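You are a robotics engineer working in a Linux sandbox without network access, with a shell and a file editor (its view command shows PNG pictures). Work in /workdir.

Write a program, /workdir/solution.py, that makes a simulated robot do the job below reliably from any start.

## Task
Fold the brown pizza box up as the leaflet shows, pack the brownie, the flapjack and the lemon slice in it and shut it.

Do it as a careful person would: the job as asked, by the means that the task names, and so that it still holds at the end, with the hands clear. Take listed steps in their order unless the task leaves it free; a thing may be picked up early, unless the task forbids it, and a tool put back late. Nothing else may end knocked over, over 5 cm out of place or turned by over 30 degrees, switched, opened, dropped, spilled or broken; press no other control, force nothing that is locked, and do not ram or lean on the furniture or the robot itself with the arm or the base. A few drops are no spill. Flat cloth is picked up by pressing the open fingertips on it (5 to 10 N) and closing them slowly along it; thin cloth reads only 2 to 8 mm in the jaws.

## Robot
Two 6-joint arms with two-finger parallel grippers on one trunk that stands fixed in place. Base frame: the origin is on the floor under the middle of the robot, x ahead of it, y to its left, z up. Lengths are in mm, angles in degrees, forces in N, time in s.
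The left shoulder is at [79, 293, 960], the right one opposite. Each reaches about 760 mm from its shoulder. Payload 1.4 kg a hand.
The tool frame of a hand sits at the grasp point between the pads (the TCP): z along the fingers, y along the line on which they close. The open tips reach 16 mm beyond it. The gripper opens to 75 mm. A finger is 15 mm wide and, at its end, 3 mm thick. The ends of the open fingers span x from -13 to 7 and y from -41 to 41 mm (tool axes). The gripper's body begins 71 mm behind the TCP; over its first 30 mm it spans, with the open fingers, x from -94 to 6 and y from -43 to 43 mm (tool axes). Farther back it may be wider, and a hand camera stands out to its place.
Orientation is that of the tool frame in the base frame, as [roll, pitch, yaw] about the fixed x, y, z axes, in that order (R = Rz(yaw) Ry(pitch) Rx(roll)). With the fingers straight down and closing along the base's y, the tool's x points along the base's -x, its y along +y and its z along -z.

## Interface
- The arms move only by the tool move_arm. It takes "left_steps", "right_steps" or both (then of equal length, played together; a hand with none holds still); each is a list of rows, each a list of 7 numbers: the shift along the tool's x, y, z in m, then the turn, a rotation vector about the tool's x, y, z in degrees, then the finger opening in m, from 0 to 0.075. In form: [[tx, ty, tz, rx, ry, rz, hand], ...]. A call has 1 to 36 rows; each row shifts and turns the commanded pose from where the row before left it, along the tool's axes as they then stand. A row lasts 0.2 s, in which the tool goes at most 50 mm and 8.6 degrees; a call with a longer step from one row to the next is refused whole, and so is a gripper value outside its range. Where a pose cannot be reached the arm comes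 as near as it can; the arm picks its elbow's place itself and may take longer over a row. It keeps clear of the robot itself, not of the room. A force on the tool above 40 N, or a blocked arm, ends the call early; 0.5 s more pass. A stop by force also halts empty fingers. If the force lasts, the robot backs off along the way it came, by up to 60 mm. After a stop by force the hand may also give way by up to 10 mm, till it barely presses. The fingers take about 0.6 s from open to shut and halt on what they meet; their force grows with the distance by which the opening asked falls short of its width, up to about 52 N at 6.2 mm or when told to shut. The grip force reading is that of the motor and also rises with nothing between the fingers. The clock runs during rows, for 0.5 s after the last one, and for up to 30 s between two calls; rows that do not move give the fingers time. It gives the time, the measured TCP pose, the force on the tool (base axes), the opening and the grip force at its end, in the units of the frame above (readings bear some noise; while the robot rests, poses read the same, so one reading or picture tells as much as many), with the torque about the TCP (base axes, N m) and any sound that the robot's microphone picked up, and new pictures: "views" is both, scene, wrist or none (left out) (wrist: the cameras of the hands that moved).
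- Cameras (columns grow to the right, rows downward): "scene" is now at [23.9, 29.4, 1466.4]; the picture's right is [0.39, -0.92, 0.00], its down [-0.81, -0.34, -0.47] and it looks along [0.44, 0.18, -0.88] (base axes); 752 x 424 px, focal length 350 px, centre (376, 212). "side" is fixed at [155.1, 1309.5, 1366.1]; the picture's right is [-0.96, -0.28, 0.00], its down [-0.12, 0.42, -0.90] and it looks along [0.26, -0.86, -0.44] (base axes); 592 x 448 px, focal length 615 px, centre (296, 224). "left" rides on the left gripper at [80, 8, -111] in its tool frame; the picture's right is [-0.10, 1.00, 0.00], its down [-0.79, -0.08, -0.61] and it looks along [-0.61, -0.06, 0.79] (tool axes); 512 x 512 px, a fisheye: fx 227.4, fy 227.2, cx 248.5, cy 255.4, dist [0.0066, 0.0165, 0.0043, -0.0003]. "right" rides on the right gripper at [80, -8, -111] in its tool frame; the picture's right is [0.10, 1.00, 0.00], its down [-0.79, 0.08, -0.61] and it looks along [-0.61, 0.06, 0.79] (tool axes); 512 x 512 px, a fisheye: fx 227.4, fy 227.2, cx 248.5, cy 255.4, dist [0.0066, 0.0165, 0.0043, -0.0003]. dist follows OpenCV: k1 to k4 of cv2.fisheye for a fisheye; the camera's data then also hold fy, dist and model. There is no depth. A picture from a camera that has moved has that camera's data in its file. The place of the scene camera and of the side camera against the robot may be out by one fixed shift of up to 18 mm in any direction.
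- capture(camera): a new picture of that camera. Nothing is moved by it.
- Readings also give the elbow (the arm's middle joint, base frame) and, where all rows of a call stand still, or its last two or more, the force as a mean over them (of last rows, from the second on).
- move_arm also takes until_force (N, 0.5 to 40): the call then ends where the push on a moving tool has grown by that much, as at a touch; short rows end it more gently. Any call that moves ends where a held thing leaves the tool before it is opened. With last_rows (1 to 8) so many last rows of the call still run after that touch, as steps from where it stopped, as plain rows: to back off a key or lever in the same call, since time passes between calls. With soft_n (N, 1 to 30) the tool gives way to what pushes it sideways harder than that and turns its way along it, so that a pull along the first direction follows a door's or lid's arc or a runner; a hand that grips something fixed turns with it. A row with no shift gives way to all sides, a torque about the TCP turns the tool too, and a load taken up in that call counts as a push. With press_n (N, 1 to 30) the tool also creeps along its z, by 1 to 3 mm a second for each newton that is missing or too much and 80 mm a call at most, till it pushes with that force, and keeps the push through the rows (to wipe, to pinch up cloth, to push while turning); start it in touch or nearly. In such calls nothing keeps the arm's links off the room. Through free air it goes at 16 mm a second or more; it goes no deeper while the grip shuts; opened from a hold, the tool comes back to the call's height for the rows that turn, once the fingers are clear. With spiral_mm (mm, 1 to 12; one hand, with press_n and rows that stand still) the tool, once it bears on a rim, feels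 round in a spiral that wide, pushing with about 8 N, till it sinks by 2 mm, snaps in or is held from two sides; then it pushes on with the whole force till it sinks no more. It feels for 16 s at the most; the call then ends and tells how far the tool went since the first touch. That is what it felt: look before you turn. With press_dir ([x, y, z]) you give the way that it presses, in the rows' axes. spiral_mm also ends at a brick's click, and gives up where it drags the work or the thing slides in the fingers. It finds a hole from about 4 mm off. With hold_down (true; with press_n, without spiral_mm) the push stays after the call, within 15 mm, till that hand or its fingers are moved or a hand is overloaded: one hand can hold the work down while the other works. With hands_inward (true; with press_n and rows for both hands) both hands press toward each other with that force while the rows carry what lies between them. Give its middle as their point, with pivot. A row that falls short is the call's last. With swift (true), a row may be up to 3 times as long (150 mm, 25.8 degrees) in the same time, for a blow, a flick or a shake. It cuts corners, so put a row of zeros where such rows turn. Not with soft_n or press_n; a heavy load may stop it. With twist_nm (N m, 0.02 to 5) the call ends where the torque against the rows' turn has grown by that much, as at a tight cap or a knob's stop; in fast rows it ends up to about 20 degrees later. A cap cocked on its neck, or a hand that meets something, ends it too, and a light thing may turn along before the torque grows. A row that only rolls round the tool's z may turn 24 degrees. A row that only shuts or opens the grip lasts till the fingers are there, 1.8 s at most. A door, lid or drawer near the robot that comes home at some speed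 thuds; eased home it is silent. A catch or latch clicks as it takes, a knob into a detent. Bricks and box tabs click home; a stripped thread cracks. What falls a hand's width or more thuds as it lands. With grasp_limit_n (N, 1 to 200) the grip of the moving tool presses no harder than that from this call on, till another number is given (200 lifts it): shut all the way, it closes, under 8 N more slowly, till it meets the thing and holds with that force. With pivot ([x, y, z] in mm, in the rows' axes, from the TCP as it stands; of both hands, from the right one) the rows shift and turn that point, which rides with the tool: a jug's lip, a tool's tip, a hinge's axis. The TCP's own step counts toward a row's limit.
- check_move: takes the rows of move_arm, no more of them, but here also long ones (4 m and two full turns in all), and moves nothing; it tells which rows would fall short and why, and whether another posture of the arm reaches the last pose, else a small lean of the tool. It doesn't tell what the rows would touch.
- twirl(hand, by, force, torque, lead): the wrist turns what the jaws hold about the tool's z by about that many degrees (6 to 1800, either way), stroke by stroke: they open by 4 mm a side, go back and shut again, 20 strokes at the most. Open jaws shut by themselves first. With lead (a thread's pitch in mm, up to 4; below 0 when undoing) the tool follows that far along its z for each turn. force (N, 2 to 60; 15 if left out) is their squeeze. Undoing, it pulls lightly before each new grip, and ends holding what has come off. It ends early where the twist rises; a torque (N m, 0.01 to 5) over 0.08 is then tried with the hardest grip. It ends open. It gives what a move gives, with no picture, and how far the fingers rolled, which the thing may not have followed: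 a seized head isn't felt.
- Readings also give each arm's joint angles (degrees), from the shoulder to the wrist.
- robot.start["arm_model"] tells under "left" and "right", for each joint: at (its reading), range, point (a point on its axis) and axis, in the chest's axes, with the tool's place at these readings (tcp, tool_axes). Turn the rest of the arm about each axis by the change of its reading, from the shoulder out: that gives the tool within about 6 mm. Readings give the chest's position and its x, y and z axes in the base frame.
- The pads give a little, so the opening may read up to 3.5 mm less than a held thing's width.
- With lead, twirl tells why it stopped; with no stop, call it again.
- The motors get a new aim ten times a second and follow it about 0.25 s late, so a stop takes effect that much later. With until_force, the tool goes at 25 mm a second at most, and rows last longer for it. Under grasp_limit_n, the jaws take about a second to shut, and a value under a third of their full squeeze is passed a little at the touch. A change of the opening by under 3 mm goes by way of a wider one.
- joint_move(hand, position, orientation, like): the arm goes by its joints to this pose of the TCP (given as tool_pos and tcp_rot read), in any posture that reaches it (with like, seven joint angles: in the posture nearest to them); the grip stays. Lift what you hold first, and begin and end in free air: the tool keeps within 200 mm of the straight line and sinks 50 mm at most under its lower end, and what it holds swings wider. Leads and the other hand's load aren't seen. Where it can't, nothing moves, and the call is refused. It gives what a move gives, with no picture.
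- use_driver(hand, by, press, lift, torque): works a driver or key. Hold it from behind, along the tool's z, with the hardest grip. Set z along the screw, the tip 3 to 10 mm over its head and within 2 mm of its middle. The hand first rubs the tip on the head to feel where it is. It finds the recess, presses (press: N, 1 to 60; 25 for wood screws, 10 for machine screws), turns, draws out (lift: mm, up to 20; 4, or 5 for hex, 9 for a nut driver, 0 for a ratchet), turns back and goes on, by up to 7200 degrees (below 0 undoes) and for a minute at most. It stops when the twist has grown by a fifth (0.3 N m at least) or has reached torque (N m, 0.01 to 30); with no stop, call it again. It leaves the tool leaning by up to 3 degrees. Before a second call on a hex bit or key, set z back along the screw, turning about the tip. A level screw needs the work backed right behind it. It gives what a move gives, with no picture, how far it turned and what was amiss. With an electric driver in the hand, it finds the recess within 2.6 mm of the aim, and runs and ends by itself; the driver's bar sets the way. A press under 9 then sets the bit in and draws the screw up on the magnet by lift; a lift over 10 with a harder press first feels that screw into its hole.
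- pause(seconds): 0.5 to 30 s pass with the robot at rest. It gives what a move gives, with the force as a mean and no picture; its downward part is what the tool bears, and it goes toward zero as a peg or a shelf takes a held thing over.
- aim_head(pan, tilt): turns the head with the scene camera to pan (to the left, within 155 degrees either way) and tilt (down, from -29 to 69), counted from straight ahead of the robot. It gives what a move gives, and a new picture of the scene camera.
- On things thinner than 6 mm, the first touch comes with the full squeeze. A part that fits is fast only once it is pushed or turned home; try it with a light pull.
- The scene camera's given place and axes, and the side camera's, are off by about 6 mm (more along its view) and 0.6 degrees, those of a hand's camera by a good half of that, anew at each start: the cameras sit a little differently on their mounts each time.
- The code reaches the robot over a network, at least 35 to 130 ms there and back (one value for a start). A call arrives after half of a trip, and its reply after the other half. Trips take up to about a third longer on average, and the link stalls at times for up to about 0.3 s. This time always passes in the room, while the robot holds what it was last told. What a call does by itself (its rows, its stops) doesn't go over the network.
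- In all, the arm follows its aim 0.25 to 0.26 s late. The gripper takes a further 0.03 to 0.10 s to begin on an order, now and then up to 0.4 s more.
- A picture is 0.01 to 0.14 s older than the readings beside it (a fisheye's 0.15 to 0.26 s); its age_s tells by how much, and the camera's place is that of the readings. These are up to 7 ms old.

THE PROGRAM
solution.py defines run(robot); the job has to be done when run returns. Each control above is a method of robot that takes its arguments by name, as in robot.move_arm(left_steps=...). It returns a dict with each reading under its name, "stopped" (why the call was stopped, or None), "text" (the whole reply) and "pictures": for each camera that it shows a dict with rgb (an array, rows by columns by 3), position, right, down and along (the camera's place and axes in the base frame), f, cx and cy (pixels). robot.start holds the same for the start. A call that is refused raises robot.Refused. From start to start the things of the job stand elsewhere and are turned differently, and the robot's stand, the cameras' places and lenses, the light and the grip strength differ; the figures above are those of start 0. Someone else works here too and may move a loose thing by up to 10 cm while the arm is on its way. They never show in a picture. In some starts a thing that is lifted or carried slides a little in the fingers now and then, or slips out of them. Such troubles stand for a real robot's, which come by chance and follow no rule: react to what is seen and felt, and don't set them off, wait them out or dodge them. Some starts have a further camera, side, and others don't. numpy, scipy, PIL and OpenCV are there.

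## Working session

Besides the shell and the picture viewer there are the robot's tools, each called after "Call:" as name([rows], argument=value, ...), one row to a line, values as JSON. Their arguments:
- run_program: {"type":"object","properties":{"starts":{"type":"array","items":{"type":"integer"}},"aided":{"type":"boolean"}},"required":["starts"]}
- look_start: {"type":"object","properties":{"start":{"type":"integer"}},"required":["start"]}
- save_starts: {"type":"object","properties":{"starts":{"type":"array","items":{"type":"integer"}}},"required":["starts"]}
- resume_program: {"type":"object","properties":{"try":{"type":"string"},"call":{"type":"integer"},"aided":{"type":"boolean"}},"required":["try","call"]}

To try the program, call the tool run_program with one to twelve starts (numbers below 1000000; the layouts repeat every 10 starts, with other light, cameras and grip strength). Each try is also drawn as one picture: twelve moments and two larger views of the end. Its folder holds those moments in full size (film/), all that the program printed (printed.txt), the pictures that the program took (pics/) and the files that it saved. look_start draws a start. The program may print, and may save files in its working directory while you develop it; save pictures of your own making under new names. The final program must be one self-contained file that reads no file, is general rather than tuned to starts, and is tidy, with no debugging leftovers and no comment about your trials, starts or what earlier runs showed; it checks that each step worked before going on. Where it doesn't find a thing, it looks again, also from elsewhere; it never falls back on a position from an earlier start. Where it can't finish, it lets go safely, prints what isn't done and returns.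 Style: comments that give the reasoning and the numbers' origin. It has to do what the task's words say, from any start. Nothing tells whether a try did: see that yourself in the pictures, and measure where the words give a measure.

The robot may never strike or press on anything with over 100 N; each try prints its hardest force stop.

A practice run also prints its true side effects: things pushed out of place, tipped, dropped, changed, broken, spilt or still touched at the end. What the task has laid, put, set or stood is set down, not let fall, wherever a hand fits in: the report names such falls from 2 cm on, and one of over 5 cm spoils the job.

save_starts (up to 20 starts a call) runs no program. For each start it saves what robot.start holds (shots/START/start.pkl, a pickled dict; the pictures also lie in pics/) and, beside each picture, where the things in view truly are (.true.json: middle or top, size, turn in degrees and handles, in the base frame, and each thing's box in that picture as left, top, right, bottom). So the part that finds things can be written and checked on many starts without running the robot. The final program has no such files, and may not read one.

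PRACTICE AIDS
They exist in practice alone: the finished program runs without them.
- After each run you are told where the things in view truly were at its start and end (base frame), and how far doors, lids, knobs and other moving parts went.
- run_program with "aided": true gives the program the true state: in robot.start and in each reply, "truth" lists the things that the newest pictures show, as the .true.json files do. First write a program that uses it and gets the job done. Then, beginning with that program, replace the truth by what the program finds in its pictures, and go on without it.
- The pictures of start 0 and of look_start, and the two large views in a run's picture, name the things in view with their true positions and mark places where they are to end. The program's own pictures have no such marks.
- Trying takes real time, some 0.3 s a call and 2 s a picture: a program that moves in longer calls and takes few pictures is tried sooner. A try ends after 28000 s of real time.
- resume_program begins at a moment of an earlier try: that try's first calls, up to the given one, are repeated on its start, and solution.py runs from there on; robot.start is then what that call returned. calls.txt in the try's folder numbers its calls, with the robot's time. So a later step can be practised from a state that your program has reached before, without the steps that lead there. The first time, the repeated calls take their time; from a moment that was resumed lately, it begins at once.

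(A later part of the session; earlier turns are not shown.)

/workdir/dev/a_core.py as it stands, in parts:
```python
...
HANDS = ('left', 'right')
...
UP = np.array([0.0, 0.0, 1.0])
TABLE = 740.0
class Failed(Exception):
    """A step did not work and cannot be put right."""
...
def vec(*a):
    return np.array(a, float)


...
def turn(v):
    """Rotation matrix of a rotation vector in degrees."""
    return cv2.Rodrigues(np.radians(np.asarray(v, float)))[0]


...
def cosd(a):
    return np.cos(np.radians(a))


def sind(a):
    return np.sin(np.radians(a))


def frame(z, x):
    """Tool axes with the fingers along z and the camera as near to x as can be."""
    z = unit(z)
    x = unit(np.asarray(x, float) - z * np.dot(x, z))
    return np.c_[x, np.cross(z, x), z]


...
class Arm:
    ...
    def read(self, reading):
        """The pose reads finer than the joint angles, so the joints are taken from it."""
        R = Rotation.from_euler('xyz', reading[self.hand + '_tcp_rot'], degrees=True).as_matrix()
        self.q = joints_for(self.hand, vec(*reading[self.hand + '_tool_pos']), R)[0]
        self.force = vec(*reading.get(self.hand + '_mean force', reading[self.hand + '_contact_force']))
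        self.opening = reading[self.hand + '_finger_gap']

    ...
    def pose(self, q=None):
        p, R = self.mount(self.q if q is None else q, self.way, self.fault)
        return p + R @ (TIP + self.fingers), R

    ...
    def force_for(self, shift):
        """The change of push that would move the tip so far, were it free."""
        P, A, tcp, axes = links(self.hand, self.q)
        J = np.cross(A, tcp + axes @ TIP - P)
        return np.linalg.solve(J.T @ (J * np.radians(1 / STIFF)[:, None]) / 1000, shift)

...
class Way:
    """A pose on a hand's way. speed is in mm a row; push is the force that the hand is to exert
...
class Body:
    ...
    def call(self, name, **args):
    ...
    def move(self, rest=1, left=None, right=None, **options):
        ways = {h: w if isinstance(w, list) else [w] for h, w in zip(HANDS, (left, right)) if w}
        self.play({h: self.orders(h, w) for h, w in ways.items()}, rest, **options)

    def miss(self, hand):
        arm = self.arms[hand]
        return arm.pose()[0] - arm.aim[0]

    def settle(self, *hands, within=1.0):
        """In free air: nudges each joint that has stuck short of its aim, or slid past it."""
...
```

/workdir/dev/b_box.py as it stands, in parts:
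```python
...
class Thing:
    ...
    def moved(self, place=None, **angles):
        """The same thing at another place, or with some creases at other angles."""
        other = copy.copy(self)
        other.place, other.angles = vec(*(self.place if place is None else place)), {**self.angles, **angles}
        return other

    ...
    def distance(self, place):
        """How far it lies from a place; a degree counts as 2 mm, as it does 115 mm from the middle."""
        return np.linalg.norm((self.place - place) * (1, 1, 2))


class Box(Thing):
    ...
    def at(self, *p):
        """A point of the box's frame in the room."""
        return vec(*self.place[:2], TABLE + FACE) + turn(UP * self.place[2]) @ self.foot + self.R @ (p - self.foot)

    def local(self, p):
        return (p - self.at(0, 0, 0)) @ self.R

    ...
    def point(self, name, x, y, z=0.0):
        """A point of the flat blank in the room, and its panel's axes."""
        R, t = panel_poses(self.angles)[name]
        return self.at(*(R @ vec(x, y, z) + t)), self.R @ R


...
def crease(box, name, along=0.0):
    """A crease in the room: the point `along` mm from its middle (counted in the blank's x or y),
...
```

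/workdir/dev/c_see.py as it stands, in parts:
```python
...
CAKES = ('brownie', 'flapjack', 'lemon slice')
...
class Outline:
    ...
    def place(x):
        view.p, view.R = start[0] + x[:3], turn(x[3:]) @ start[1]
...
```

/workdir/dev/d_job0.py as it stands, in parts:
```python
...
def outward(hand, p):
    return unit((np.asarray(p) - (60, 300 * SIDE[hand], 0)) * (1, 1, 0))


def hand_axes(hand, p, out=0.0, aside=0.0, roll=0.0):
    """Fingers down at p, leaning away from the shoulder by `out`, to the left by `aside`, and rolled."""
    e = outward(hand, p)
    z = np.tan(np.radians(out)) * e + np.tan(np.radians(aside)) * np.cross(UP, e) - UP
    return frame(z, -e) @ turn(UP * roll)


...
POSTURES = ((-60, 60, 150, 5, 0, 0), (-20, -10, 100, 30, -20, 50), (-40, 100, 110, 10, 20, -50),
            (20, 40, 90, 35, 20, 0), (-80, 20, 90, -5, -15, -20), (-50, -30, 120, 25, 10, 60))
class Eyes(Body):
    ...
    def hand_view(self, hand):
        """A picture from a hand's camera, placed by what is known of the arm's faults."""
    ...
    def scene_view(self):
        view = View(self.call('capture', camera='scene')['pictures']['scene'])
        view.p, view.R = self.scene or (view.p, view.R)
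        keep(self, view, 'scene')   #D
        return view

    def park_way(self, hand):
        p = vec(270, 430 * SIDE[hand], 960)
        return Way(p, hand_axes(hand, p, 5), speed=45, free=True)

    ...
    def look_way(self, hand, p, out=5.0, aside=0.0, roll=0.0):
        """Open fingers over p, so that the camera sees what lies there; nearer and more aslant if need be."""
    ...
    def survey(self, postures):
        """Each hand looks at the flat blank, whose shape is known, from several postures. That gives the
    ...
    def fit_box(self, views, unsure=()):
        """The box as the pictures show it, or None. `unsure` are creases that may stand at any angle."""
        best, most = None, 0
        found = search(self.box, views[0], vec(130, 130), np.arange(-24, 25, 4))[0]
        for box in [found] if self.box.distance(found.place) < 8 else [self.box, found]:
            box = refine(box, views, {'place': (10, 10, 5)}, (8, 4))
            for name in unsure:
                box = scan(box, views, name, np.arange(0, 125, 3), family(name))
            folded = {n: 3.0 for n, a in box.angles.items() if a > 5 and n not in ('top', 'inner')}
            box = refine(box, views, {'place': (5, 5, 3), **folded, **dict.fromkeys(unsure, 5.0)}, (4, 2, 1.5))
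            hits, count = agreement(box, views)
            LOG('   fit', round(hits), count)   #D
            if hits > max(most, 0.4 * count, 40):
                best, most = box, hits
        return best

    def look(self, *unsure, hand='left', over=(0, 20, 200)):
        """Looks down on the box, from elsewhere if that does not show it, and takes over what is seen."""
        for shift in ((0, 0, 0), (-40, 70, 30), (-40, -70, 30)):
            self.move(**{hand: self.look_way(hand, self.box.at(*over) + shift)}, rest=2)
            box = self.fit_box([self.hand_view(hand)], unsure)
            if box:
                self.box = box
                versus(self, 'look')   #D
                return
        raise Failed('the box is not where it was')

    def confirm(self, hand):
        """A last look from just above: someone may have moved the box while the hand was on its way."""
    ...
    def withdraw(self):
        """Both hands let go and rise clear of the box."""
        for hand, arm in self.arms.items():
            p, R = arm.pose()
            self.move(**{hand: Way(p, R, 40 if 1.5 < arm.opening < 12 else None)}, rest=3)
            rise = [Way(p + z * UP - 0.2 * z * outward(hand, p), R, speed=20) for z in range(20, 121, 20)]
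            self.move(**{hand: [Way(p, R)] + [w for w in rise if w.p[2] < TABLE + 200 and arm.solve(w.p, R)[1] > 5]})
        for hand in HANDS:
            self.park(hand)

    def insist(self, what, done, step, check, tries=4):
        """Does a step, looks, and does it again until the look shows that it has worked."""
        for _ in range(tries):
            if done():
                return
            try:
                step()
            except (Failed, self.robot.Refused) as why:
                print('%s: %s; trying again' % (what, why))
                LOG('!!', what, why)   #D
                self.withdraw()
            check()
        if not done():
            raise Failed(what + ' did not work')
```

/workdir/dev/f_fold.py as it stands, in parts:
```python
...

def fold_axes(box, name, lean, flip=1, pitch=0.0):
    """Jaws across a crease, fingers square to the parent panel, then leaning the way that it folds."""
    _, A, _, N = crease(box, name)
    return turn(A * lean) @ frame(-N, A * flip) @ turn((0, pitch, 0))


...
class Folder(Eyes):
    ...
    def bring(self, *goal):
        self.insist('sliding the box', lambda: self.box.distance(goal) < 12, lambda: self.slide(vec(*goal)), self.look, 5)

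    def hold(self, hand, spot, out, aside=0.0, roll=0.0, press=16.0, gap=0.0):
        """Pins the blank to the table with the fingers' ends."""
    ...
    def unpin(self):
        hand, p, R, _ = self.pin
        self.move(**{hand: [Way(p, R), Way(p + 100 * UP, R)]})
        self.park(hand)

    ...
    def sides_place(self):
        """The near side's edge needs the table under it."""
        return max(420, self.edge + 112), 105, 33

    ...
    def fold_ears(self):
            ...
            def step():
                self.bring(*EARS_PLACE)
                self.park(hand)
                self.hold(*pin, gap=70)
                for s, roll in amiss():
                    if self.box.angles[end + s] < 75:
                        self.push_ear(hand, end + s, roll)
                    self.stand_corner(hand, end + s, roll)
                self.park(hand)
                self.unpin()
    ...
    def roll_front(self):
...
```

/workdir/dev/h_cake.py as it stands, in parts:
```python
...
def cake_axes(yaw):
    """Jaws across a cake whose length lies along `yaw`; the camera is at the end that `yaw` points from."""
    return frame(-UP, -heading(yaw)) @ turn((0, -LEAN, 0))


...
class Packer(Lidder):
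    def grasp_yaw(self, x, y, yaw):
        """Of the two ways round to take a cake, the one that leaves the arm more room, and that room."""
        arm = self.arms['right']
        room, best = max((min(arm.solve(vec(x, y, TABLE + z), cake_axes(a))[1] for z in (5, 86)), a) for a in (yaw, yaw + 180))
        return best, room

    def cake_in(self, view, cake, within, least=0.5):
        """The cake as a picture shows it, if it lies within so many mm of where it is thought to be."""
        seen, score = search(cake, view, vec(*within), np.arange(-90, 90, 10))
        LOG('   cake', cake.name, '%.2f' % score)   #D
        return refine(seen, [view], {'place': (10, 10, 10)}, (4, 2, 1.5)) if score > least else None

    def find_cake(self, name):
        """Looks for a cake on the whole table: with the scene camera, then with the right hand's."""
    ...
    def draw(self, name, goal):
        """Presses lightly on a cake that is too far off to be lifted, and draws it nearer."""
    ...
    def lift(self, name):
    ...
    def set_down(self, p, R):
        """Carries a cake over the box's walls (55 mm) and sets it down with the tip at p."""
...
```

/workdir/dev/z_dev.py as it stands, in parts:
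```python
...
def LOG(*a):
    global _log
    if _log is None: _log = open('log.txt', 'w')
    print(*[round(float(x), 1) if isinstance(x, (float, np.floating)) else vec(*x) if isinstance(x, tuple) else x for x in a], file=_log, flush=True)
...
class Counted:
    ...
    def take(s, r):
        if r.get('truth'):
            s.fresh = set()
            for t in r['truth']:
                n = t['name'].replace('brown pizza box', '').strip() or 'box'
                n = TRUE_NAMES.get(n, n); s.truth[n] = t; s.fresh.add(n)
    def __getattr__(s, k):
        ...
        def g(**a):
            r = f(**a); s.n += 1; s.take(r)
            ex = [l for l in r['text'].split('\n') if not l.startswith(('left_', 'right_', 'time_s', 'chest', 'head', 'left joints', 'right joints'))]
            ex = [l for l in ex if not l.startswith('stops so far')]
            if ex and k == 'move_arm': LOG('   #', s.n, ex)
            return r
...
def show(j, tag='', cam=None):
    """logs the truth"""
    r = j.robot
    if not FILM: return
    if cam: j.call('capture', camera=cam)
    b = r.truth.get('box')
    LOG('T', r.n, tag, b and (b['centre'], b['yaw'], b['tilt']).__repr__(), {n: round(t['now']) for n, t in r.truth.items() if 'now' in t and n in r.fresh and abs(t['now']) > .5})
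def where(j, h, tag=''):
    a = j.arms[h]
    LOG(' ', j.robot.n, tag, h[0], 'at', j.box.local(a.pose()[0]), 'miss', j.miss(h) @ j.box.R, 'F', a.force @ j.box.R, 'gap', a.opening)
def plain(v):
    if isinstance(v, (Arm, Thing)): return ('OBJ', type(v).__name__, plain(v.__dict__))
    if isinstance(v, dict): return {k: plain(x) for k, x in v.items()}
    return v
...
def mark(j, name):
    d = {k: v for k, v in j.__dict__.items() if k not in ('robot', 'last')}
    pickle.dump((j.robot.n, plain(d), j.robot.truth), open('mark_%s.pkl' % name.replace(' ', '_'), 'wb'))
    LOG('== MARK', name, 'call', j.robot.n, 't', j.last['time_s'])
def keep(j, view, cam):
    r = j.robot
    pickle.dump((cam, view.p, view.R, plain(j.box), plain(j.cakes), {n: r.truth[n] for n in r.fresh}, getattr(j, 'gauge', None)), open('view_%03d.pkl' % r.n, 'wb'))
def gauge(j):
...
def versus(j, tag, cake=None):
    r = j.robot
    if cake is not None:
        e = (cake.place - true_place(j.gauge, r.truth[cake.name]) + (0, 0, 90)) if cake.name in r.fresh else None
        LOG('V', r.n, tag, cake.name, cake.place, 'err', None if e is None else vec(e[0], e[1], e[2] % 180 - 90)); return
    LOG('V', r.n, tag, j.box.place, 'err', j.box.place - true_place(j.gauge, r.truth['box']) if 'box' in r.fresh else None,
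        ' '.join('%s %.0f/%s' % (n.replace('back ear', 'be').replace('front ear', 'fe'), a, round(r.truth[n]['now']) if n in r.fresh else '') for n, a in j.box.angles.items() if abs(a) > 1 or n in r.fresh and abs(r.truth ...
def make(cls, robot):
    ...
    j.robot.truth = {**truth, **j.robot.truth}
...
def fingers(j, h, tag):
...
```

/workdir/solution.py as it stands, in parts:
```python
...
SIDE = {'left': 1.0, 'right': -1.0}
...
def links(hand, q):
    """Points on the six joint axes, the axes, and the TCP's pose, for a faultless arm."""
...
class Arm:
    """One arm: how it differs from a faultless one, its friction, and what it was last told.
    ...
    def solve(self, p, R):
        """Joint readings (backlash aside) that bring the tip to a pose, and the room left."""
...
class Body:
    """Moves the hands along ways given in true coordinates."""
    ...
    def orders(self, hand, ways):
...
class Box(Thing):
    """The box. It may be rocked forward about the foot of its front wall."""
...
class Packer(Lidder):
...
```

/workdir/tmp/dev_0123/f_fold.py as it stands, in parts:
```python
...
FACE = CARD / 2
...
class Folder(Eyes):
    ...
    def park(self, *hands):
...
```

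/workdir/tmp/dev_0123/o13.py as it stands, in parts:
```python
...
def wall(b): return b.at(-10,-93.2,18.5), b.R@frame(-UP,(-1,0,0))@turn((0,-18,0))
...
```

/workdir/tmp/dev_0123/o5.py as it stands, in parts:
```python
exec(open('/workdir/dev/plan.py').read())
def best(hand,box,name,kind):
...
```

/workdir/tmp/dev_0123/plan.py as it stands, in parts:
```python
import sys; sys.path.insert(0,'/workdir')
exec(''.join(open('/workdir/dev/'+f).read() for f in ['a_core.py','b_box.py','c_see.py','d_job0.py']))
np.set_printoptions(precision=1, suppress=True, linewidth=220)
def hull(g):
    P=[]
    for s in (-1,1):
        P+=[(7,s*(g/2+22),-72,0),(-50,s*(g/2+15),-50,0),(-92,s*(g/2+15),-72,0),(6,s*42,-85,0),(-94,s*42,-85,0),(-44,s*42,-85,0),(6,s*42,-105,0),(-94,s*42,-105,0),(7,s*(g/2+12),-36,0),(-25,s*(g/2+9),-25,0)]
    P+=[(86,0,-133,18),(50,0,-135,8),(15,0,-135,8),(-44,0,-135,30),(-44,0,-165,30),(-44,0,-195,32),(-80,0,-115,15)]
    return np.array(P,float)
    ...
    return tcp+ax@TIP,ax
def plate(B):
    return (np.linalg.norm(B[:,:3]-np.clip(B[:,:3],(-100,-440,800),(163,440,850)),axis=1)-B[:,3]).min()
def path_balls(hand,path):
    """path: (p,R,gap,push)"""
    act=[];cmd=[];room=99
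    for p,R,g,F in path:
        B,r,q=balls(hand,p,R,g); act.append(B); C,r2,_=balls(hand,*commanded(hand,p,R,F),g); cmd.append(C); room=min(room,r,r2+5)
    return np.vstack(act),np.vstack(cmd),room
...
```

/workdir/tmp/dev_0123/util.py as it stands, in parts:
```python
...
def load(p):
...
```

View /workdir/tmp/a.png

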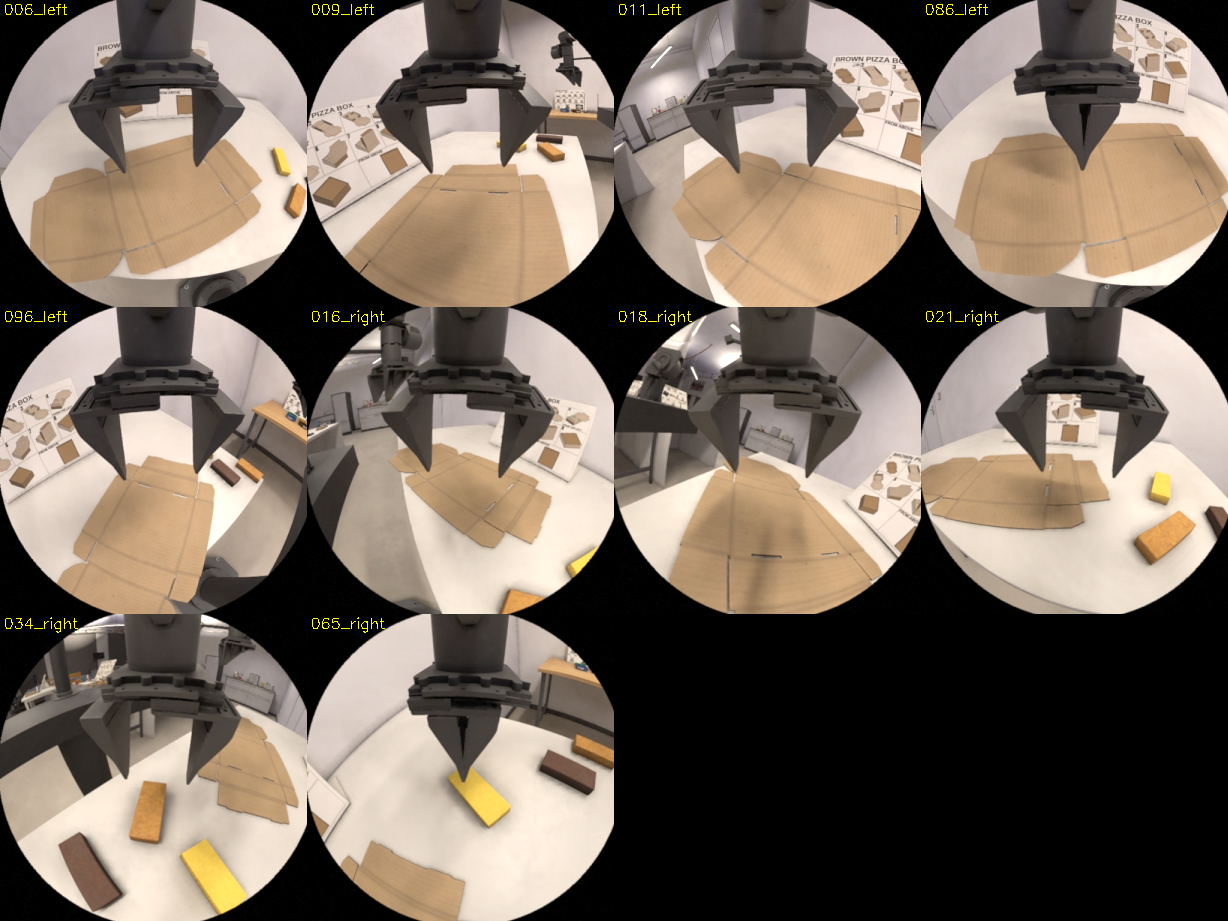

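```bash
cd /workdir/dev; cat > g_lid.py <<'E'


# ---------------------------------------------------------------- the lid

class Lidder(Folder):
    holding = False

    def wall_way(self, z, **more):
        """The right hand's pose over the rolled wall."""
        return Way(self.box.at(-10, -93.2, z), self.box.R @ frame(-UP, (-1, 0, 0)) @ turn((0, -18, 0)), **more)

    def take_wall(self, z=18.5):
        if self.holding:
            return
        self.move(right=self.wall_way(110, gap=45, free=True), rest=2)
        self.confirm('right')
        self.move(right=self.wall_way(66))
        self.settle('right', within=2)
        self.move(right=self.wall_way(z, speed=15))
        self.settle('right', within=1.5)
        self.move(right=self.wall_way(z, gap=0), rest=4)
        fingers(self, 'right', 'wall')   #D
        if not 5 < self.arms['right'].opening < 12:
            raise Failed('the fingers did not get the front wall')
        self.holding = True

    def leave_wall(self):
        p, R = self.arms['right'].aim
        self.move(right=Way(p, R, 35), rest=3)
        self.move(right=Way(p + 70 * UP, R))
        self.holding = False

    def withdraw(self):
        if self.holding and self.box.rock:
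            self.carry(*self.box.place)
        self.holding = False
        super().withdraw()

    def carried(self, place, rock, **more):
        """The right hand's pose once it has taken the box to a place."""
        (p, R), box = self.arms['right'].aim, self.box.moved(place).rocked(rock)
        return Way(box.at(*self.box.local(p)), box.R @ self.box.R.T @ R, **more)

    def carry(self, *place, rock=0.0):
        """Slides the box by its front wall, and rocks it forward to bring the lid higher."""
        box = self.box
        n = int(max(box.distance(place) / 12, abs(rock - box.rock) / 2)) + 2
        self.move(right=[self.carried(x[:3], x[3]) for x in np.linspace((*box.place, box.rock), (*place, rock), n)[1:]])
        self.box = box.moved(place).rocked(rock)

    def high_way(self, x, y):
        """The left hand above the half-raised lid."""
        p = vec(x, y, 1030)
        return Way(p, hand_axes('left', p, 32), 75, free=True)

    def look_at_lid(self, *unsure):
        """Sees the lid from the side with the left hand's camera, and from the front with the scene camera."""
        for x, y in ((330, 290), (350, 340), (330, 230)):
            self.move(left=self.high_way(x, y), rest=2)
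            views = [self.hand_view('left')]
            box = self.fit_box(views, unsure)
            self.scene_view()   #D
            if box:
                self.box = box
                versus(self, 'lid')   #D
                return
        raise Failed('the lid is not where it was')

    def raise_lid(self):
        box = self.box

        def way(back, lid, off=0.0, **more):
            edge, P = box.moved(back=back, lid=lid).point('flap', 0, 378.8, -FACE)
            tilt = np.clip(back + lid - 85, -45, -5)
            R = fold_axes(box, 'back', tilt, -1, -20)
            down = turn(box.R[:, 0] * tilt) @ -UP
            return Way(edge + 25 * (down if back + lid < 80 else -P[:, 1]) + (off + 6) * np.cross(box.R[:, 0], down), R, 0, **more)
        back, lid = max(box.angles['back'], 6), box.angles['lid']
        first, out = way(back, lid, speed=15), box.R[:, 1]
        level, rocked = (self.carried(box.place, rock, speed=5) for rock in (0, 7 if back < 8 else 0))
        self.move(left=[Way(first.p + 50 * out + 80 * UP, first.R, 0, free=True), Way(first.p + 50 * out, first.R)], right=rocked)
        self.move(left=first)
        self.move(left=[way(t, max(t / 6, lid)) for t in np.linspace(back, 90, 18)[1:]] + [way(90, t) for t in (20, 25)], right=level)
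        where(self, 'left', 'lid up'); show(self, '', 'left')   #D
        self.call('pause', seconds=10)
        last = way(35, 8, 15)
        self.move(left=[way(t, t / 5) for t in range(80, 39, -10)] + [last, Way(last.p + 70 * UP, last.R)])

    def slope(self):
        return self.box.angles['back'] + self.box.angles['lid']

    def raise_back(self):
        def step():
            self.park('left')
            self.take_wall()
            self.carry(420, 95, 8)
            self.raise_lid()
            self.box.angles.update(back=36, lid=8)
        self.insist('raising the back wall', lambda: self.slope() > 36, step, lambda: self.look_at_lid('back', 'lid'))
        mark(self, 'J')   #D

    def bend(self, way, come, first, until, rests):
        """Pinches a flap of the lid, turns it well past its place and holds it there till the crease has set."""
        self.move(left=[way(t, 48, 60, free=t == come[0]) for t in come])
        self.settle('left', within=2)
        self.move(left=way(first))
        self.move(left=way(first, gap=0), rest=4)
        fingers(self, 'left', 'pinched'); show(self, '', 'left')   #D
        if self.arms['left'].opening < 0.6:
            self.move(left=[way(first, gap=40), way(first, 48)])
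            return False
        self.move(left=[way(t, twist=0.25) for t in np.linspace(first, until, 17)[1:]])
        fingers(self, 'left', 'over'); show(self, '', 'left')   #D
        self.call('pause', seconds=8)
        self.move(left=[way(t) for t in np.linspace(until, rests, 8)[1:]])
        self.move(left=way(rests, gap=38), rest=3)
        self.move(left=way(rests, 50))
        return True

    def fold_wing(self, name, slope, come):
        self.take_wall()
        self.carry(440, 30, 45, rock=np.clip(slope - self.slope(), 0, 18))
        self.look_at_lid()
        box, first = self.box, self.box.angles[name]

        def way(t, out=0.0, gap=None, twist=0.0, **more):
            C, A, O, _ = crease(box, name, 55)
            along = box.point('lid', 0, 0)[1][:, 1]
            d = turn(A * t) @ O
            R = frame(-along * cosd(22) - d * sind(22), -d)
            return Way(C + 33 * d - out * R[:, 2], R, gap, twist=twist * A, **more)
        if self.bend(way, [t for t in come if t > first] + [first], first, 153, 90):
            box.angles[name] = 89

    def fold_flap(self):
        self.take_wall()
        self.carry(435, 95, -12, rock=np.clip(47 - self.slope(), 0, 10))
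        self.look_at_lid()
        box, first = self.box, self.box.angles['flap'] + 10

        def way(t, out=0.0, gap=None, twist=0.0, **more):
            C, A, O, _ = crease(box.moved(back=box.angles['back'] - np.interp(t, (50, 110), (0, 10))), 'flap', -20)
            d = turn(A * t) @ O
            return Way(C + (16 + out) * d, frame(-d, -A) @ turn((0, -30, 0)), gap, twist=twist * A, **more)
        if self.bend(way, [first], first, 130, 70):
            box.angles['flap'] = 68

    def fold_lid_edges(self):
        for name, least, step in (('wing+', 75, lambda: self.fold_wing('wing+', 47, ())),
                                  ('wing-', 75, lambda: self.fold_wing('wing-', 58, (75, 50, 25))), ('flap', 50, self.fold_flap)):
            self.insist('folding the lid\'s ' + name[:4], lambda: self.box.angles[name] > least, step, lambda: self.look_at_lid(name))
            mark(self, name)   #D

    def behind_lid(self, back, lid, off=0.0, force=0.0, **more):
        """The left fingers on the lid's outer face."""
        box = self.box
        p, P = box.moved(back=back, lid=lid).point('lid', 0, 149.5 + np.interp(back + lid, (95, 125), (158, 95)),
                                                   -FACE - np.interp(back + lid, (50, 85), (9, 2)) - off)
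        tilt = np.interp(back + lid, (40, 90, 160), (-45, -38, -45))
        return Way(p, fold_axes(box, 'back', tilt, -1, -15), 0, push=force * P[:, 2], **more)

    def stop_way(self, tilt, z, gap, off=0.0):
        box = self.box
        R = fold_axes(box, 'back', tilt, -1, -18)
        return Way(box.at(-10, -98 - off, z) + gap / 2 * turn(box.R[:, 0] * tilt) @ box.R[:, 1], R, gap)

    def lower_lid(self):
        box, behind, stop = self.box, self.behind_lid, self.stop_way
        back, lid = box.angles['back'], box.angles['lid']
        first = behind(back, lid, 25)
        self.move(left=[Way(first.p + 35 * box.R[:, 1] + 45 * UP, first.R, 0, free=True), first])
        self.move(left=[behind(t, lid + (t - back) / 6, force=min((t - back) / 10, 1.7)) for t in np.linspace(back, 90, 10)])
        where(self, 'left', 'up'); show(self, '', 'left')   #D
        # The right hand turns out of the lid's way about its outer finger, which stays as a stop.
        self.holding = False
        self.move(right=[stop(0, 27, 30), stop(5, 42, 36), stop(25, 44, 36), stop(48, 44, 36)])
        self.move(left=[behind(90, t, force=2.0) for t in np.linspace(lid + 15, 55, 6)])
        where(self, 'left', 'half'); show(self, '', 'right'); mark(self, 'N')   #D

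    def tuck(self):
        box, stop = self.box, self.stop_way
        X, Y = box.R[:, 0], box.R[:, 1]
        right = self.arms['right']

        def astride(lid, flap, **more):
            """The right fingers astride the lid's front edge: one on the lid, one on the flap."""
            now = box.moved(back=90, lid=lid, flap=flap)
            upper = now.point('lid', 0, 333 - 30, -FACE - 1)[0]
            lower = now.point('flap', 0, 333 + 34, -FACE - 1)[0]
            return Way((upper + lower) / 2, frame(-np.cross(X, upper - lower), -X) @ turn((0, -22, 0)),
                       np.linalg.norm(upper - lower), **more)
        self.move(right=[stop(48, 48, 36, 20), stop(45, 70, 50, 70)])
        self.move(left=self.behind_lid(90, 60, force=2.2))
        flap = box.angles['flap']
        w = astride(63, flap)
        self.move(right=[Way(w.p - 45 * w.R[:, 2] - 40 * Y, w.R, w.gap), Way(w.p - 30 * w.R[:, 2], w.R)])
        self.settle('right', within=2)
        self.hand_view('right')   #D
        self.move(right=astride(63, flap, speed=8, push=-1.2 * UP))
        fingers(self, 'right', 'astride'); show(self, '', 'right')   #D
        p, R = self.arms['left'].aim
        fence, F = box.at(0, 96.6 + FACE + 7, 25), fold_axes(box, 'back', -5, -1, -10)
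        self.move(left=[Way(p + 30 * UP, R), Way(fence + 30 * Y + 70 * UP, F), Way(fence + 20 * Y, F), Way(fence, F, speed=6, push=-Y)])
        where(self, 'left', 'fence'); show(self, '', 'right'); mark(self, 'O')   #D
        fence, push, brace = self.arms['left'].pose()[0], -1.2 * UP, -Y
        steps = [(63, t) for t in np.linspace(flap, 118, 7)[1:]] + [(63, 118), (67, 118), (71, 116), (75, 113), (78, 110), (80, 108)]
        for lid, t in steps:
            self.move(right=astride(lid, t, push=push, speed=6), left=Way(fence, F, push=brace - (push @ Y) * Y))
            LOG('   ', lid, round(t), 'push', push @ box.R, 'miss', self.miss('right') @ box.R, 'L', self.miss('left') @ box.R); show(self, '', 'right')   #D
            push = push - 0.7 * right.force_for(self.miss('right'))
            push = push * min(1, 13 / np.linalg.norm(push))
            brace = brace - 0.5 * self.arms['left'].force_for(self.miss('left'))
        fingers(self, 'right', 'in'); mark(self, 'P')   #D
        # The lower finger steps back; the upper one pushes the lid home.
        w = astride(81, 108)
        tip = w.p + w.gap / 2 * w.R[:, 1] * np.sign(w.R[:, 1] @ Y)
        R = fold_axes(box, 'back', 15, -1, -20)
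        off = 28 * R[:, 1] * np.sign(R[:, 1] @ Y)
        self.move(right=Way(tip - off, R, 56, push=-3 * UP, speed=6), left=Way(fence, F, push=-2 * Y))
        fingers(self, 'right', 'free'); show(self, '', 'right')   #D
        tip[2] = TABLE + 56
        self.move(right=[Way(tip - off, R, push=-4 * UP, speed=6), Way(tip - off, R, push=-8 * UP)])
        fingers(self, 'right', 'home'); show(self, '', 'right')   #D
        self.call('pause', seconds=10)
        self.move(left=[Way(fence + 15 * Y, F), Way(fence + 25 * Y + 100 * UP, F)])
        self.move(right=[Way(tip - off, R), Way(tip - off + 100 * UP, R, speed=10)])
        box.angles.update(back=90, lid=90, flap=90)

    def shut(self):
        def step():
            self.take_wall(27)
            self.carry(max(420, self.edge + 105), 90, 5)
            self.look_at_lid()
            self.lower_lid()
            self.tuck()
            self.park(*HANDS)
        self.insist('shutting the lid', lambda: self.slope() > 172, step, lambda: self.look_at_lid('back', 'lid'), 1)
E
cat >> h_cake.py <<'E'

    def packed(self, name):
        cake = self.cakes[name]
        return abs(self.box.local(vec(*cake.place[:2], TABLE))[:2]).max() < 85

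    def lay(self, name, slot):
        """Puts a cake across the box. The open fingers need room beside it, so one that belongs by
        the front or the back wall is set down short of its place and pushed there."""
        box = self.box
        R, p = cake_axes(box.place[2]), box.at(-22, np.clip(slot, -36, 36), FACE + 6)
        self.set_down(p, R)
        if slot:
            out = np.sign(slot) * box.R[:, 1]
            self.move(right=[Way(p + 30 * UP - 34 * out, R, 0), Way(p - 34 * out + 2 * UP, R, speed=12),
                             Way(p + (abs(slot) - 36 - 25) * out + 2 * UP, R, speed=5), Way(p - 20 * out + 2 * UP, R), Way(p - 20 * out + 30 * UP, R)])
        self.move(right=Way(self.arms['right'].aim[0] + 50 * UP, R))
        self.cakes[name] = self.cakes[name].moved((*box.at(-22, slot, 0)[:2], box.place[2]))

    def pack(self):
        self.take_wall()
        self.carry(420, 15, 22)
        self.leave_wall()
        self.park(*HANDS)
        for slot in (58, -58, 0):
            left = [n for n in CAKES if not self.packed(n)]
            name = min(left, key=lambda n: np.hypot(*(self.cakes[n].place[:2] - (60, -300))))

            def step():
                self.look(hand='right', over=(0, -30, 190))
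                if self.grasp_yaw(*self.cakes[name].place)[1] < 12:
                    self.cakes[name] = self.cakes[name]
                    self.draw(name, vec(470, -215))
                    return
                self.lift(name)
                self.lay(name, slot)

            def check():
                self.move(right=self.look_way('right', self.box.at(0, -30, 190)), rest=2)
                seen = self.cake_in(self.hand_view('right'), self.cakes[name], (130, 130), 0.2)
                versus(self, 'laid', seen or self.cakes[name])   #D
                if not self.packed(name):
                    self.find_cake(name)
            self.insist('packing the ' + name, lambda: self.packed(name), step, check)
        mark(self, 'M1')   #D
E
python3 - <<'E'
s=open('z_dev.py').read()
s=s.replace("pickle.dump((cam, view.p, view.R, plain(j.box)","pickle.dump((cam, view.p, view.R, {k: cv2.imencode('.png', np.ascontiguousarray(v))[1] if k == 'rgb' else v for k, v in r.pic[cam].items()}, plain(j.box)")
s=s.replace("r = f(**a); s.n += 1; s.take(r)","r = f(**a); s.n += 1; s.take(r); s.pic = r.get('pictures')")
open('z_dev.py','w').write(s)
E
cat > e.py <<'E'


def run(robot):
    j = make(Packer, robot)
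    def start():
        j.park(*HANDS); j.call('aim_head', pan=8, tilt=58); j.survey(POSTURES[:3]); mark(j, 'S1')
    def second():
        j.bring(*j.sides_place()); j.survey(POSTURES); mark(j, 'A')
    def front():
        j.roll_front(); j.look(); mark(j, 'I')
    stages = [start, j.clear_cakes, second, j.fold_sides, j.fold_ears, front, j.raise_back, j.fold_lid_edges, j.pack, j.shut]
    try:
        for k, stage in enumerate(stages):
            if k >= getattr(j, 'stage', 0):
                j.stage = k; stage(); j.stage = k + 1; mark(j, 'K%d' % (k + 1))
    except Exception:
        LOG(traceback.format_exc()[-900:])
E
cat > ../mkall <<'E'
#!/bin/bash
cd /workdir/dev; ../mk "$@" f_fold.py g_lid.py h_cake.py e.py
E
chmod +x ../mkall; ../mkall
```

```text
(no output)
```

Call:
run_program(starts=[5], aided=true)

```text
start 5: the program ran to its end; ended at 273 s after 138 calls; force stops 0; side effects: none; picture: runs/068_start5/film.png
truly, at the start (base frame, mm): brown pizza box middle [479.0, 292.0, 741.0], turned 21.0 degrees; brownie middle [408.0, -150.0, 750.0], turned -4.0 degrees; brown pizza box inside top [479.0, 294.0, 743.0], turned 21.0 degrees; flapjack middle [396.0, -24.0, 750.0], turned -55.0 degrees; lemon slice middle [528.0, -44.0, 750.0], turned 160.0 degrees; brown pizza box left side middle [369.0, 250.0, 741.0], turned to 0.0 degrees (shut 90.0, open 0.0); brown pizza box left back ear middle [325.0, 364.0, 741.0], turned to 0.0 degrees (shut 90.0, open 0.0); brown pizza box left front ear middle [413.0, 135.0, 741.0], turned to -0.0 degrees (shut 90.0, open 0.0); brown pizza box back wall middle [435.0, 407.0, 741.0], turned to -0.0 degrees (shut 90.0, open 0.0); brown pizza box left lid wing middle [291.0, 482.0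, 741.0], turned to 0.0 degrees (shut 90.0, open 0.0); brown pizza box front wall middle [523.0, 177.0, 741.0], turned to -0.0 degrees (shut 90.0, open 0.0); brown pizza box wall top middle [534.0, 149.0, 741.0], turned to -0.0 degrees (shut 90.0, open 0.0); brown pizza box inner wall middle [544.0, 121.0, 741.0], turned to -0.0 degrees (shut 90.0, open 0.0); brown pizza box lid middle [393.0, 517.0, 741.0], turned to 0.0 degrees (shut 90.0, open 0.0); brown pizza box right side middle [590.0, 334.0, 741.0], turned to 0.0 degrees (shut 90.0, open 0.0); brown pizza box right back ear middle [546.0, 449.0, 741.0], turned to 0.0 degrees (shut 90.0, open 0.0)
truly, at the end (base frame, mm): brown pizza box middle [425.0, 95.0, 741.0], turned 31.0 degrees; brownie middle [408.0, -150.0, 750.0], turned -4.0 degrees; brown pizza box inside top [425.0, 97.0, 743.0], turned 31.0 degrees; flapjack middle [355.0, -234.0, 750.0], turned 179.0 degrees; lemon slice middle [527.0, -185.0, 750.0], turned 145.0 degrees; brown pizza box left side middle [345.0, 47.0, 768.0], turned to 85.2 degrees (shut 90.0, open 0.0); brown pizza box right side middle [527.0, 156.0, 742.0], turned to 0.0 degrees (shut 90.0, open 0.0); brown pizza box right back ear middle [464.0, 261.0, 742.0], turned to 0.1 degrees (shut 90.0, open 0.0); brown pizza box back wall middle [362.0, 201.0, 742.0], turned to 0.0 degrees (shut 90.0, open 0.0); brown pizza box left back ear middle [279.0, 150.0, 768.0], turned to -7.7 degrees (shut 90.0, open 0.0); brown pizza box front wall middle [489.0, -11.0, 742.0], turned to 0.0 degrees (shut 90.0, open 0.0); brown pizza box left front ear middle [404.0, -60.0, 768.0], turned to -7.7 degrees (shut 90.0, open 0.0); brown pizza box right front ear middle [590.0, 51.0,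 742.0], turned to 0.0 degrees (shut 90.0, open 0.0); brown pizza box wall top middle [504.0, -36.0, 742.0], turned to -0.2 degrees (shut 90.0, open 0.0); brown pizza box right lid wing middle [393.0, 361.0, 742.0], turned to 0.1 degrees (shut 90.0, open 0.0); brown pizza box lid middle [302.0, 302.0, 742.0], turned to -0.0 degrees (shut 90.0, open 0.0)
truly, parts that move: brown pizza box left side turns from 90 (shut) to 0 (open) degrees: 0 at the start, 0 to 143.3 on the way, 85.2 at the end; brown pizza box left back ear turns from 90 (shut) to 0 (open) degrees: 0 at the start, -19.8 to 0.1 on the way, -7.7 at the end; brown pizza box left front ear turns from 90 (shut) to 0 (open) degrees: -0 at the start, -19.8 to -0 on the way, -7.7 at the end; brown pizza box back wall turns from 90 (shut) to 0 (open) degrees: -0 at the start, -0.1 to -0 on the way, 0 at the end; brown pizza box left lid wing turns from 90 (shut) to 0 (open) degrees: 0 at the start, 0 to 0.1 on the way, 0.1 at the end; brown pizza box front wall turns from 90 (shut) to 0 (open) degrees: -0 at the start, -0.1 to -0 on the way, 0 at the end; brown pizza box wall top turns from 90 (shut) to 0 (open) degrees: -0 at the start, -0.2 to -0 on the way, -0.2 at the end; brown pizza box inner wall turns from 90 (shut) to 0 (open) degrees: -0 at the start, -0 to 0.2 on the way, 0.2 at the end
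raising a side: a move was cut short: right hand out of reach, approached as far as the arm can: row 22 (row 22: the arm would meet the other arm; short by 35.0 mm and 5.0 degrees); trying again
```

```bash
cd /workdir/dev; ../lg 200 all | tail -n +30
```

```text
clear [] []
== MARK K2 call 66 t 105
 confirm [-1.9 0.6 -0.1] [264.8 276.] [265.5 277.]
 71 slid l at [-15.2 147.1 1.6] miss [-0.2 -2.9 0.1] F [1.1 -0.4 5.5] gap 0.1
 71 slid r at [-43.7 -162.5 5.4] miss [-3.7 7.5 -0.2] F [2. 1.3 5.5] gap 0
 fit 170 211
 fit 170 211
V 75 look [424.2 121.9 35.6] err [0.3 2.2 0.6] 
 confirm [-2.4 -2.2 0.] [174.4 206.] [173.2 221.]
 79 slid l at [-14.8 149.5 1.] miss [0.2 -0.5 -0.4] F [-1.7 2.6 8.6] gap 0
 79 slid r at [-43.3 -162.6 4.2] miss [-3.3 7.4 1.1] F [2.8 1.3 5.8] gap 0
 fit 190 243
V 83 look [420.1 100. 31.9] err [-0.1 2.3 -0.1] 
left tip [0.9 -2.4 -5.] fit True
left tip [0.9 -1.8 -5.3] fit True
left tip [0.9 -3.1 -4.7] fit True
left tip [1.7 -1.7 -5.1] fit True
left tip [0.5 -2.5 -5.4] fit True
left tip [1.3 -2. -4.7] fit True
right tip [-2.5 1.7 -3.9] fit True
right tip [-2.5 1.8 -4.] fit True
right tip [-2.1 1.7 -4.6] fit True
right tip [-1.7 1.6 -5.2] fit True
right tip [-2.2 1.6 -3.5] fit True
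right tip [-3.1 1.6 -3.6] fit True
resid [1.4 0.9 1. 1.2 1.1 1.8]
gauge [-7.1 1.4 -0.] edges 281 -260 scene True fingers [0.9 -2.4 -2.7] [-2.2 1.7 -2.]
== MARK A call 112 t 202.3
== MARK K3 call 112 t 202.3
 confirm [4.1 0.8 0.2] [139.7 142.] [137.6 142.]
 120 engaged r at [-143.6 -48.3 -1.7] miss [4.2 -3.3 -0.2] F [-14.8 0.7 3.3] gap 0
 121 lifted r at [-53.3 -47.2 53.9] miss [81.8 -2.2 15.4] F [-4.2 -0.3 0.5] gap 0
 bears 2.6
 123 under r at [-143. -48. -0.] miss [4.8 -3. 1.4] F [-8.8 0.6 3.2] gap 0
 124 second r at [-135.2 -48.1 25.2] miss [-8.2 -3.1 -7.3] F [-12. -0. -1.1] gap 0
 bears 56.2
 125 over r at [-62.7 -46.5 38.9] miss [7.8 -1.5 0.7] F [-8.4 0.5 3.1] gap 0
 128 home r at [-54.2 -47. 28.6] miss [2.8 -2. 3.4] F [-6.9 -0.1 9.2] gap 0
 fit 193 235
V 135 look [421.2 99. 31.5] err [3.3 2.6 0.5] side- 85/85 fe- 0/-8 be- 0/-8
== MARK side- call 135 t 264.3
 # 137 [right hand out of reach, approached as far as the arm can row 22 (row 22 the arm would meet the other arm; short by 35 mm and 5 degrees)]
!! raising a side a move was cut short right hand out of reach, approached as far as the arm can row 22 (row 22 the arm would meet the other arm; short by 35 mm and 5 degrees)
 # 138 [left hand out of reach, approached as far as the arm can row 1 (row 1 the arm would meet the other arm; short by 4 mm and 2 degrees)]
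^^^^^^^^^^^^^^^^^^^^^^^^^^^^^^^^^^^^^^^^^^^^^^^
 File "solution.py", line 936, in insist
 self.withdraw()
 ~~~~~~~~~~~~~^^
 File "solution.py", line 1260, in withdraw
 super().withdraw()
 ~~~~~~~~~~~~~~~~^^
 File "solution.py", line 920, in withdraw
 self.move(**{hand Way(p, R, 40 if 1.5 < arm.opening < 12 else None)}, rest=3)
 ~~~~~~~~~^^^^^^^^^^^^^^^^^^^^^^^^^^^^^^^^^^^^^^^^^^^^^^^^^^^^^^^^^^^^^^^^^^^^^
 File "solution.py", line 262, in move
 self.play({h self.orders(h, w) for h, w in ways.items()}, rest, **options)
 ~~~~~~~~~^^^^^^^^^^^^^^^^^^^^^^^^^^^^^^^^^^^^^^^^^^^^^^^^^^^^^^^^^^^^^^^^^^
 File "solution.py", line 258, in play
 raise Failed(a move was cut short  + why)
<run_path>.Failed a move was cut short left hand out of reach, approached as far as the arm can row 1 (row 1 the arm would meet the other arm; short by 4 mm and 2 degrees)
```

```bash
cd /workdir/dev; python3 - <<'E'
s=open('d_job0.py').read()
s=s.replace('''                versus(self, 'look')   #D
                return
''','''                versus(self, 'look')   #D
                return self.park(hand)
''')
s=s.replace("if a > 5 and n not in","if abs(a) > 5 and n not in")
a=s.index('    def withdraw'); b=s.index('    def insist')
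s=s[:a]+'''    def withdraw(self):
        """Both hands let go and rise clear of the box, toward their own shoulders. Where one is in the
        other's way, that one goes on the second round."""
        for hand in HANDS * 2:
            arm = self.arms[hand]
            p, R = arm.pose()
            if np.linalg.norm(p - self.park_way(hand).p) < 20:
                continue
            rise = [Way(p + z * UP - 0.2 * z * outward(hand, p), R, speed=20) for z in range(20, 121, 20)]
            try:
                if 1.5 < arm.opening < 12:
                    self.move(**{hand: Way(p, R, 40)}, rest=3)
                self.move(**{hand: [w for w in rise if w.p[2] < TABLE + 220 and arm.solve(w.p, R)[1] > 5] + [self.park_way(hand)]})
            except (Failed, self.robot.Refused) as why:
                print('drawing the %s hand back: %s' % (hand, why))

'''+s[b:]
open('d_job0.py','w').write(s)
s=open('f_fold.py').read()
s=s.replace('''        self.park(hand)
        self.unpin()

    def sides_place''','''        self.park(hand)
        self.unpin()
        # Its ears have been bent outward a little, against the table.
        self.box.angles.update({name: 87, 'front ear' + name[-1]: -8, 'back ear' + name[-1]: -8})

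    def sides_place''')
s=s.replace("                self.park(hand)\n                self.hold(*pin, gap=70)","                self.hold(*pin, gap=70)")
open('f_fold.py','w').write(s)
E
cat > dry <<'E'
#!/usr/bin/env python3
# dry [layouts]: runs solution.py against a robot that is always where it was aimed, with perfect eyes
import sys,os,pickle,json,traceback; sys.path.insert(0,'/workdir'); os.chdir('/workdir/tmp')
import solution as S, numpy as np
S.RESUME=None
for n in ('keep','versus','gauge','mark','where','fingers','show'): setattr(S,n,lambda *a,**k:None)
def LOG(*a):
    if a and isinstance(a[0],str) and (a[0].startswith('!!') or 'Error' in a[0] or 'Failed' in a[0]): print(*a)
S.LOG=LOG
G=dict(S.__dict__); src=open('/workdir/dev/plan.py').read(); exec(src[src.index('def hull'):src.index('def fold_axes')]+src[src.index('def plate'):src.index('def path_balls')],G)
EDGE=[295,332,295,247,243,292,285,238,285,290]; END=[-360,-365,-464,-465,-360,-262,-415,-320,-350,-368]
def here(): return ' '.join([f'{f.name}:{f.lineno}' for f in traceback.extract_stack() if 'solution' in f.filename and f.name not in('move','orders','step','<dictcomp>','<lambda>','insist')][-2:])
low={}; cur={}
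def note(k,v,*more):
    if v<low.get(k,(99,))[0]: low[k]=(round(v),'L%d'%cur['L'],*more)
def call(self,name,**a):
    self.robot.n+=1
    for h,arm in self.arms.items():
        arm.q=arm.aim_q+S.PLAY*arm.way; arm.opening=arm.gap
        if arm.gap==0: arm.opening=40 if 'lift:' in here() or 'set_down' in here() else 8 if 'take_wall' in here() or 'roll' in here() else 2
    self.heard+=' click' if 'lock' in here() else ''
    return {**cur['st'],'stopped':None}
S.Body.call=call
o=S.Arm.order
def order(self,p,R,push):
    r=self.solve(p,R)[1]
    if r<12: note((self.hand,here()),r,p.round(),self.solve(p,R)[0].round())
    return o(self,p,R,push)
S.Arm.order=order
op=S.Body.play
def play(self,orders,*a,**k):
    for i in range(0,max(len(o) for o in orders.values()),2):
        B={}
        for h,arm in self.arms.items():
            q,g=orders[h][min(i,len(orders[h])-1)] if h in orders else (arm.told,arm.gap)
            _,_,p,R=S.links(h,q); B[h]=G['balls'](h,p+R@S.TIP,R,g)[0]
        for tag,v,lim in (('apart',G['apart'](B['left'],B['right']),42),('plate',min(G['plate'](b[:27]) for b in B.values()),36)):
            if v<lim: note((tag,here()),v,'row',i)
    return op(self,orders,*a,**k)
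S.Body.play=play
E=S.Eyes
E.hand_view=E.scene_view=E.confirm=lambda *a:None
def survey(self,postures):
    self.park(*S.HANDS); self.box=self.box or S.Box(*cur['T']['brown pizza box']); self.edge,self.end=EDGE[cur['L']],END[cur['L']]
    for hand,s in S.SIDE.items():
        for x,y,z,out,aside,roll in postures: self.move(**{hand:self.look_way(hand,self.box.at(0,0,z)+(x,s*y,0),out,s*aside,s*roll)})
        p,R=self.arms[hand].aim; self.move(**{hand:[S.Way(p+40*S.UP,R),self.park_way(hand)]})
E.survey=survey
def fit_box(self,views,unsure=(),**k):
    for n in unsure:
        if 'ear' in n: self.box.angles[n]=88
    return self.box
E.fit_box=fit_box
S.Folder.bears=lambda *a:True
def cake_in(self,view,cake,*a,**k): 
    c=cake.moved(cur['T'][cake.name]); return c
S.Packer.cake_in=cake_in
for fn in ('draw','lift','let_go'):
    def wrap(fn=fn,f=getattr(S.Packer,fn)):
        def g(self,*a,**k):
            if fn=='let_go': p,R=self.arms['right'].aim; cur['T'][cur['held']]=S.vec(p[0],p[1],np.degrees(np.arctan2(R[1,0],R[0,0]))%180); cur['moves']+=' %s>%d,%d'%(cur['held'][0],p[0],p[1])
            r=f(self,*a,**k)
            if fn=='draw': cur['T'][a[0]][:2]=a[1][:2]; cur['moves']+=' %s~%d,%d'%(a[0][0],*a[1][:2])
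            if fn=='lift': cur['held']=a[0]
            return r
        setattr(S.Packer,fn,g)
    wrap()
BOX=[[458,228,-3.8],[496,136,1.7],[497,46,16.7],[457,71,22.4],[388.55,132.87,-11.05],[479,292,21],[492,44,18],[444,280,12],[457,251,-16.4],[522,115,9.3]]
for L in map(int,sys.argv[1:] or range(10)):
    T={}
    for k in (L,L+10):
        for f in ('scene','right','left'): T.update({t['name']:S.vec(*t['centre'][:2],t['yaw']) for t in json.load(open(f'/workdir/shots/{k}/pics/000_{f}.true.json'))['things'] if t['name'] in S.CAKES})
    T['brown pizza box']=BOX[L]
    cur.update(L=L,T=T,moves='',st=pickle.load(open(f'/workdir/shots/{L}/start.pkl','rb')))
    class Rb: start=cur['st']; Refused=KeyError
    S.run(Rb()); print(L,cur['moves'],flush=True)
for k,v in low.items(): print(*k,*v)
E
../mkall; time ./dry 2>&1 | tail -70
```

```text
0  f>330,-260 f>386,40 b>413,-26 l~470,-215 l>399,6
1  b>386,40 f~470,-215 f>413,-26 l~470,-215 l>399,6
2  b>386,40 f>413,-26 l~470,-215 l>399,6
3  b>386,40 l>413,-26 f>399,6
4  b>386,40 f>413,-26 l~470,-215 l>399,6
5  f>357,-230 l~517,-180 f>386,40 b>413,-26 l>399,6
6  b>386,40 f>413,-26 l~470,-215 l>399,6
7  b>273,-230 l>343,-230 b>386,40 l>413,-26 f~470,-215 f>399,6
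8  f~480,-170 f>320,-180 f>386,40 b>413,-26 l~470,-215 l>399,6
9  b>325,-230 b>386,40 f~470,-215 f>413,-26 l~470,-215 l>399,6
right run:1766 start:1757 6 L8 [392. 120. 891.] [ 55.  52.  47.  62. 110.  47.]
apart fold_sides:1123 raise_side:1100 37 L8 row 8
apart fold_sides:1123 raise_side:1102 29 L8 row 2
apart fold_sides:1123 raise_side:1106 37 L4 row 0
right raise_side:1095 hold:1018 10 L8 [388. 150. 845.] [ 64.  59.  51.  52. 110. -57.]
apart raise_side:1095 hold:1018 25 L8 row 18
apart raise_side:1095 hold:1020 30 L0 row 0
left raise_side:1097 scoop:1069 4 L8 [526. 236. 750.] [ 10.  70.  44.  70.  87. -48.]
left raise_side:1097 scoop:1072 9 L0 [518. 231. 740.] [ 11.  68.  50.  65.  87. -47.]
right raise_side:1109 unpin:1030 10 L8 [388. 150. 845.] [ 64.  59.  51.  52. 110. -57.]
apart fold_ears:1172 push_ear:1141 10 L0 row 20
apart fold_ears:1172 push_ear:1144 24 L9 row 0
apart fold_ears:1172 stand_corner:1152 25 L8 row 6
apart fold_ears:1172 stand_corner:1155 32 L2 row 0
apart fold_ears:1172 push_ear:1139 30 L1 row 0
left fold_wing:1362 bend:1334 9 L0 [ 239.   89. 1017.] [55.  2. 90. 79. 97. -4.]
left fold_wing:1362 bend:1347 9 L9 [ 249.   98. 1020.] [47.  2. 89. 79. 90.  2.]
left fold_lid_edges:1381 look_at_lid:1289 12 L9 [ 270.  121. 1022.] [40. -1. 92. 76. 90.  2.]
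apart scoop:1068 lift_edge:1051 39 L1 row 10
plate pack:1667 lift:1559 9 L3 row 2
plate pack:1667 lift:1561 9 L3 row 0
plate pack:1667 lift:1566 27 L3 row 0
right start:1757 park:809 8 L6 [ 236. -486.  990.] [-41.   3.  95.  80.  91. -34.]
right withdraw:1267 withdraw:928 9 L8 [ 457. -177.  951.] [11. 31. 67. 79. 90. 84.]
left start:1757 park:809 5 L9 [290. 117. 996.] [33. 12. 84. 83. 89. 36.]
real	0m45.564s
user	0m44.790s
sys	0m0.243s
```

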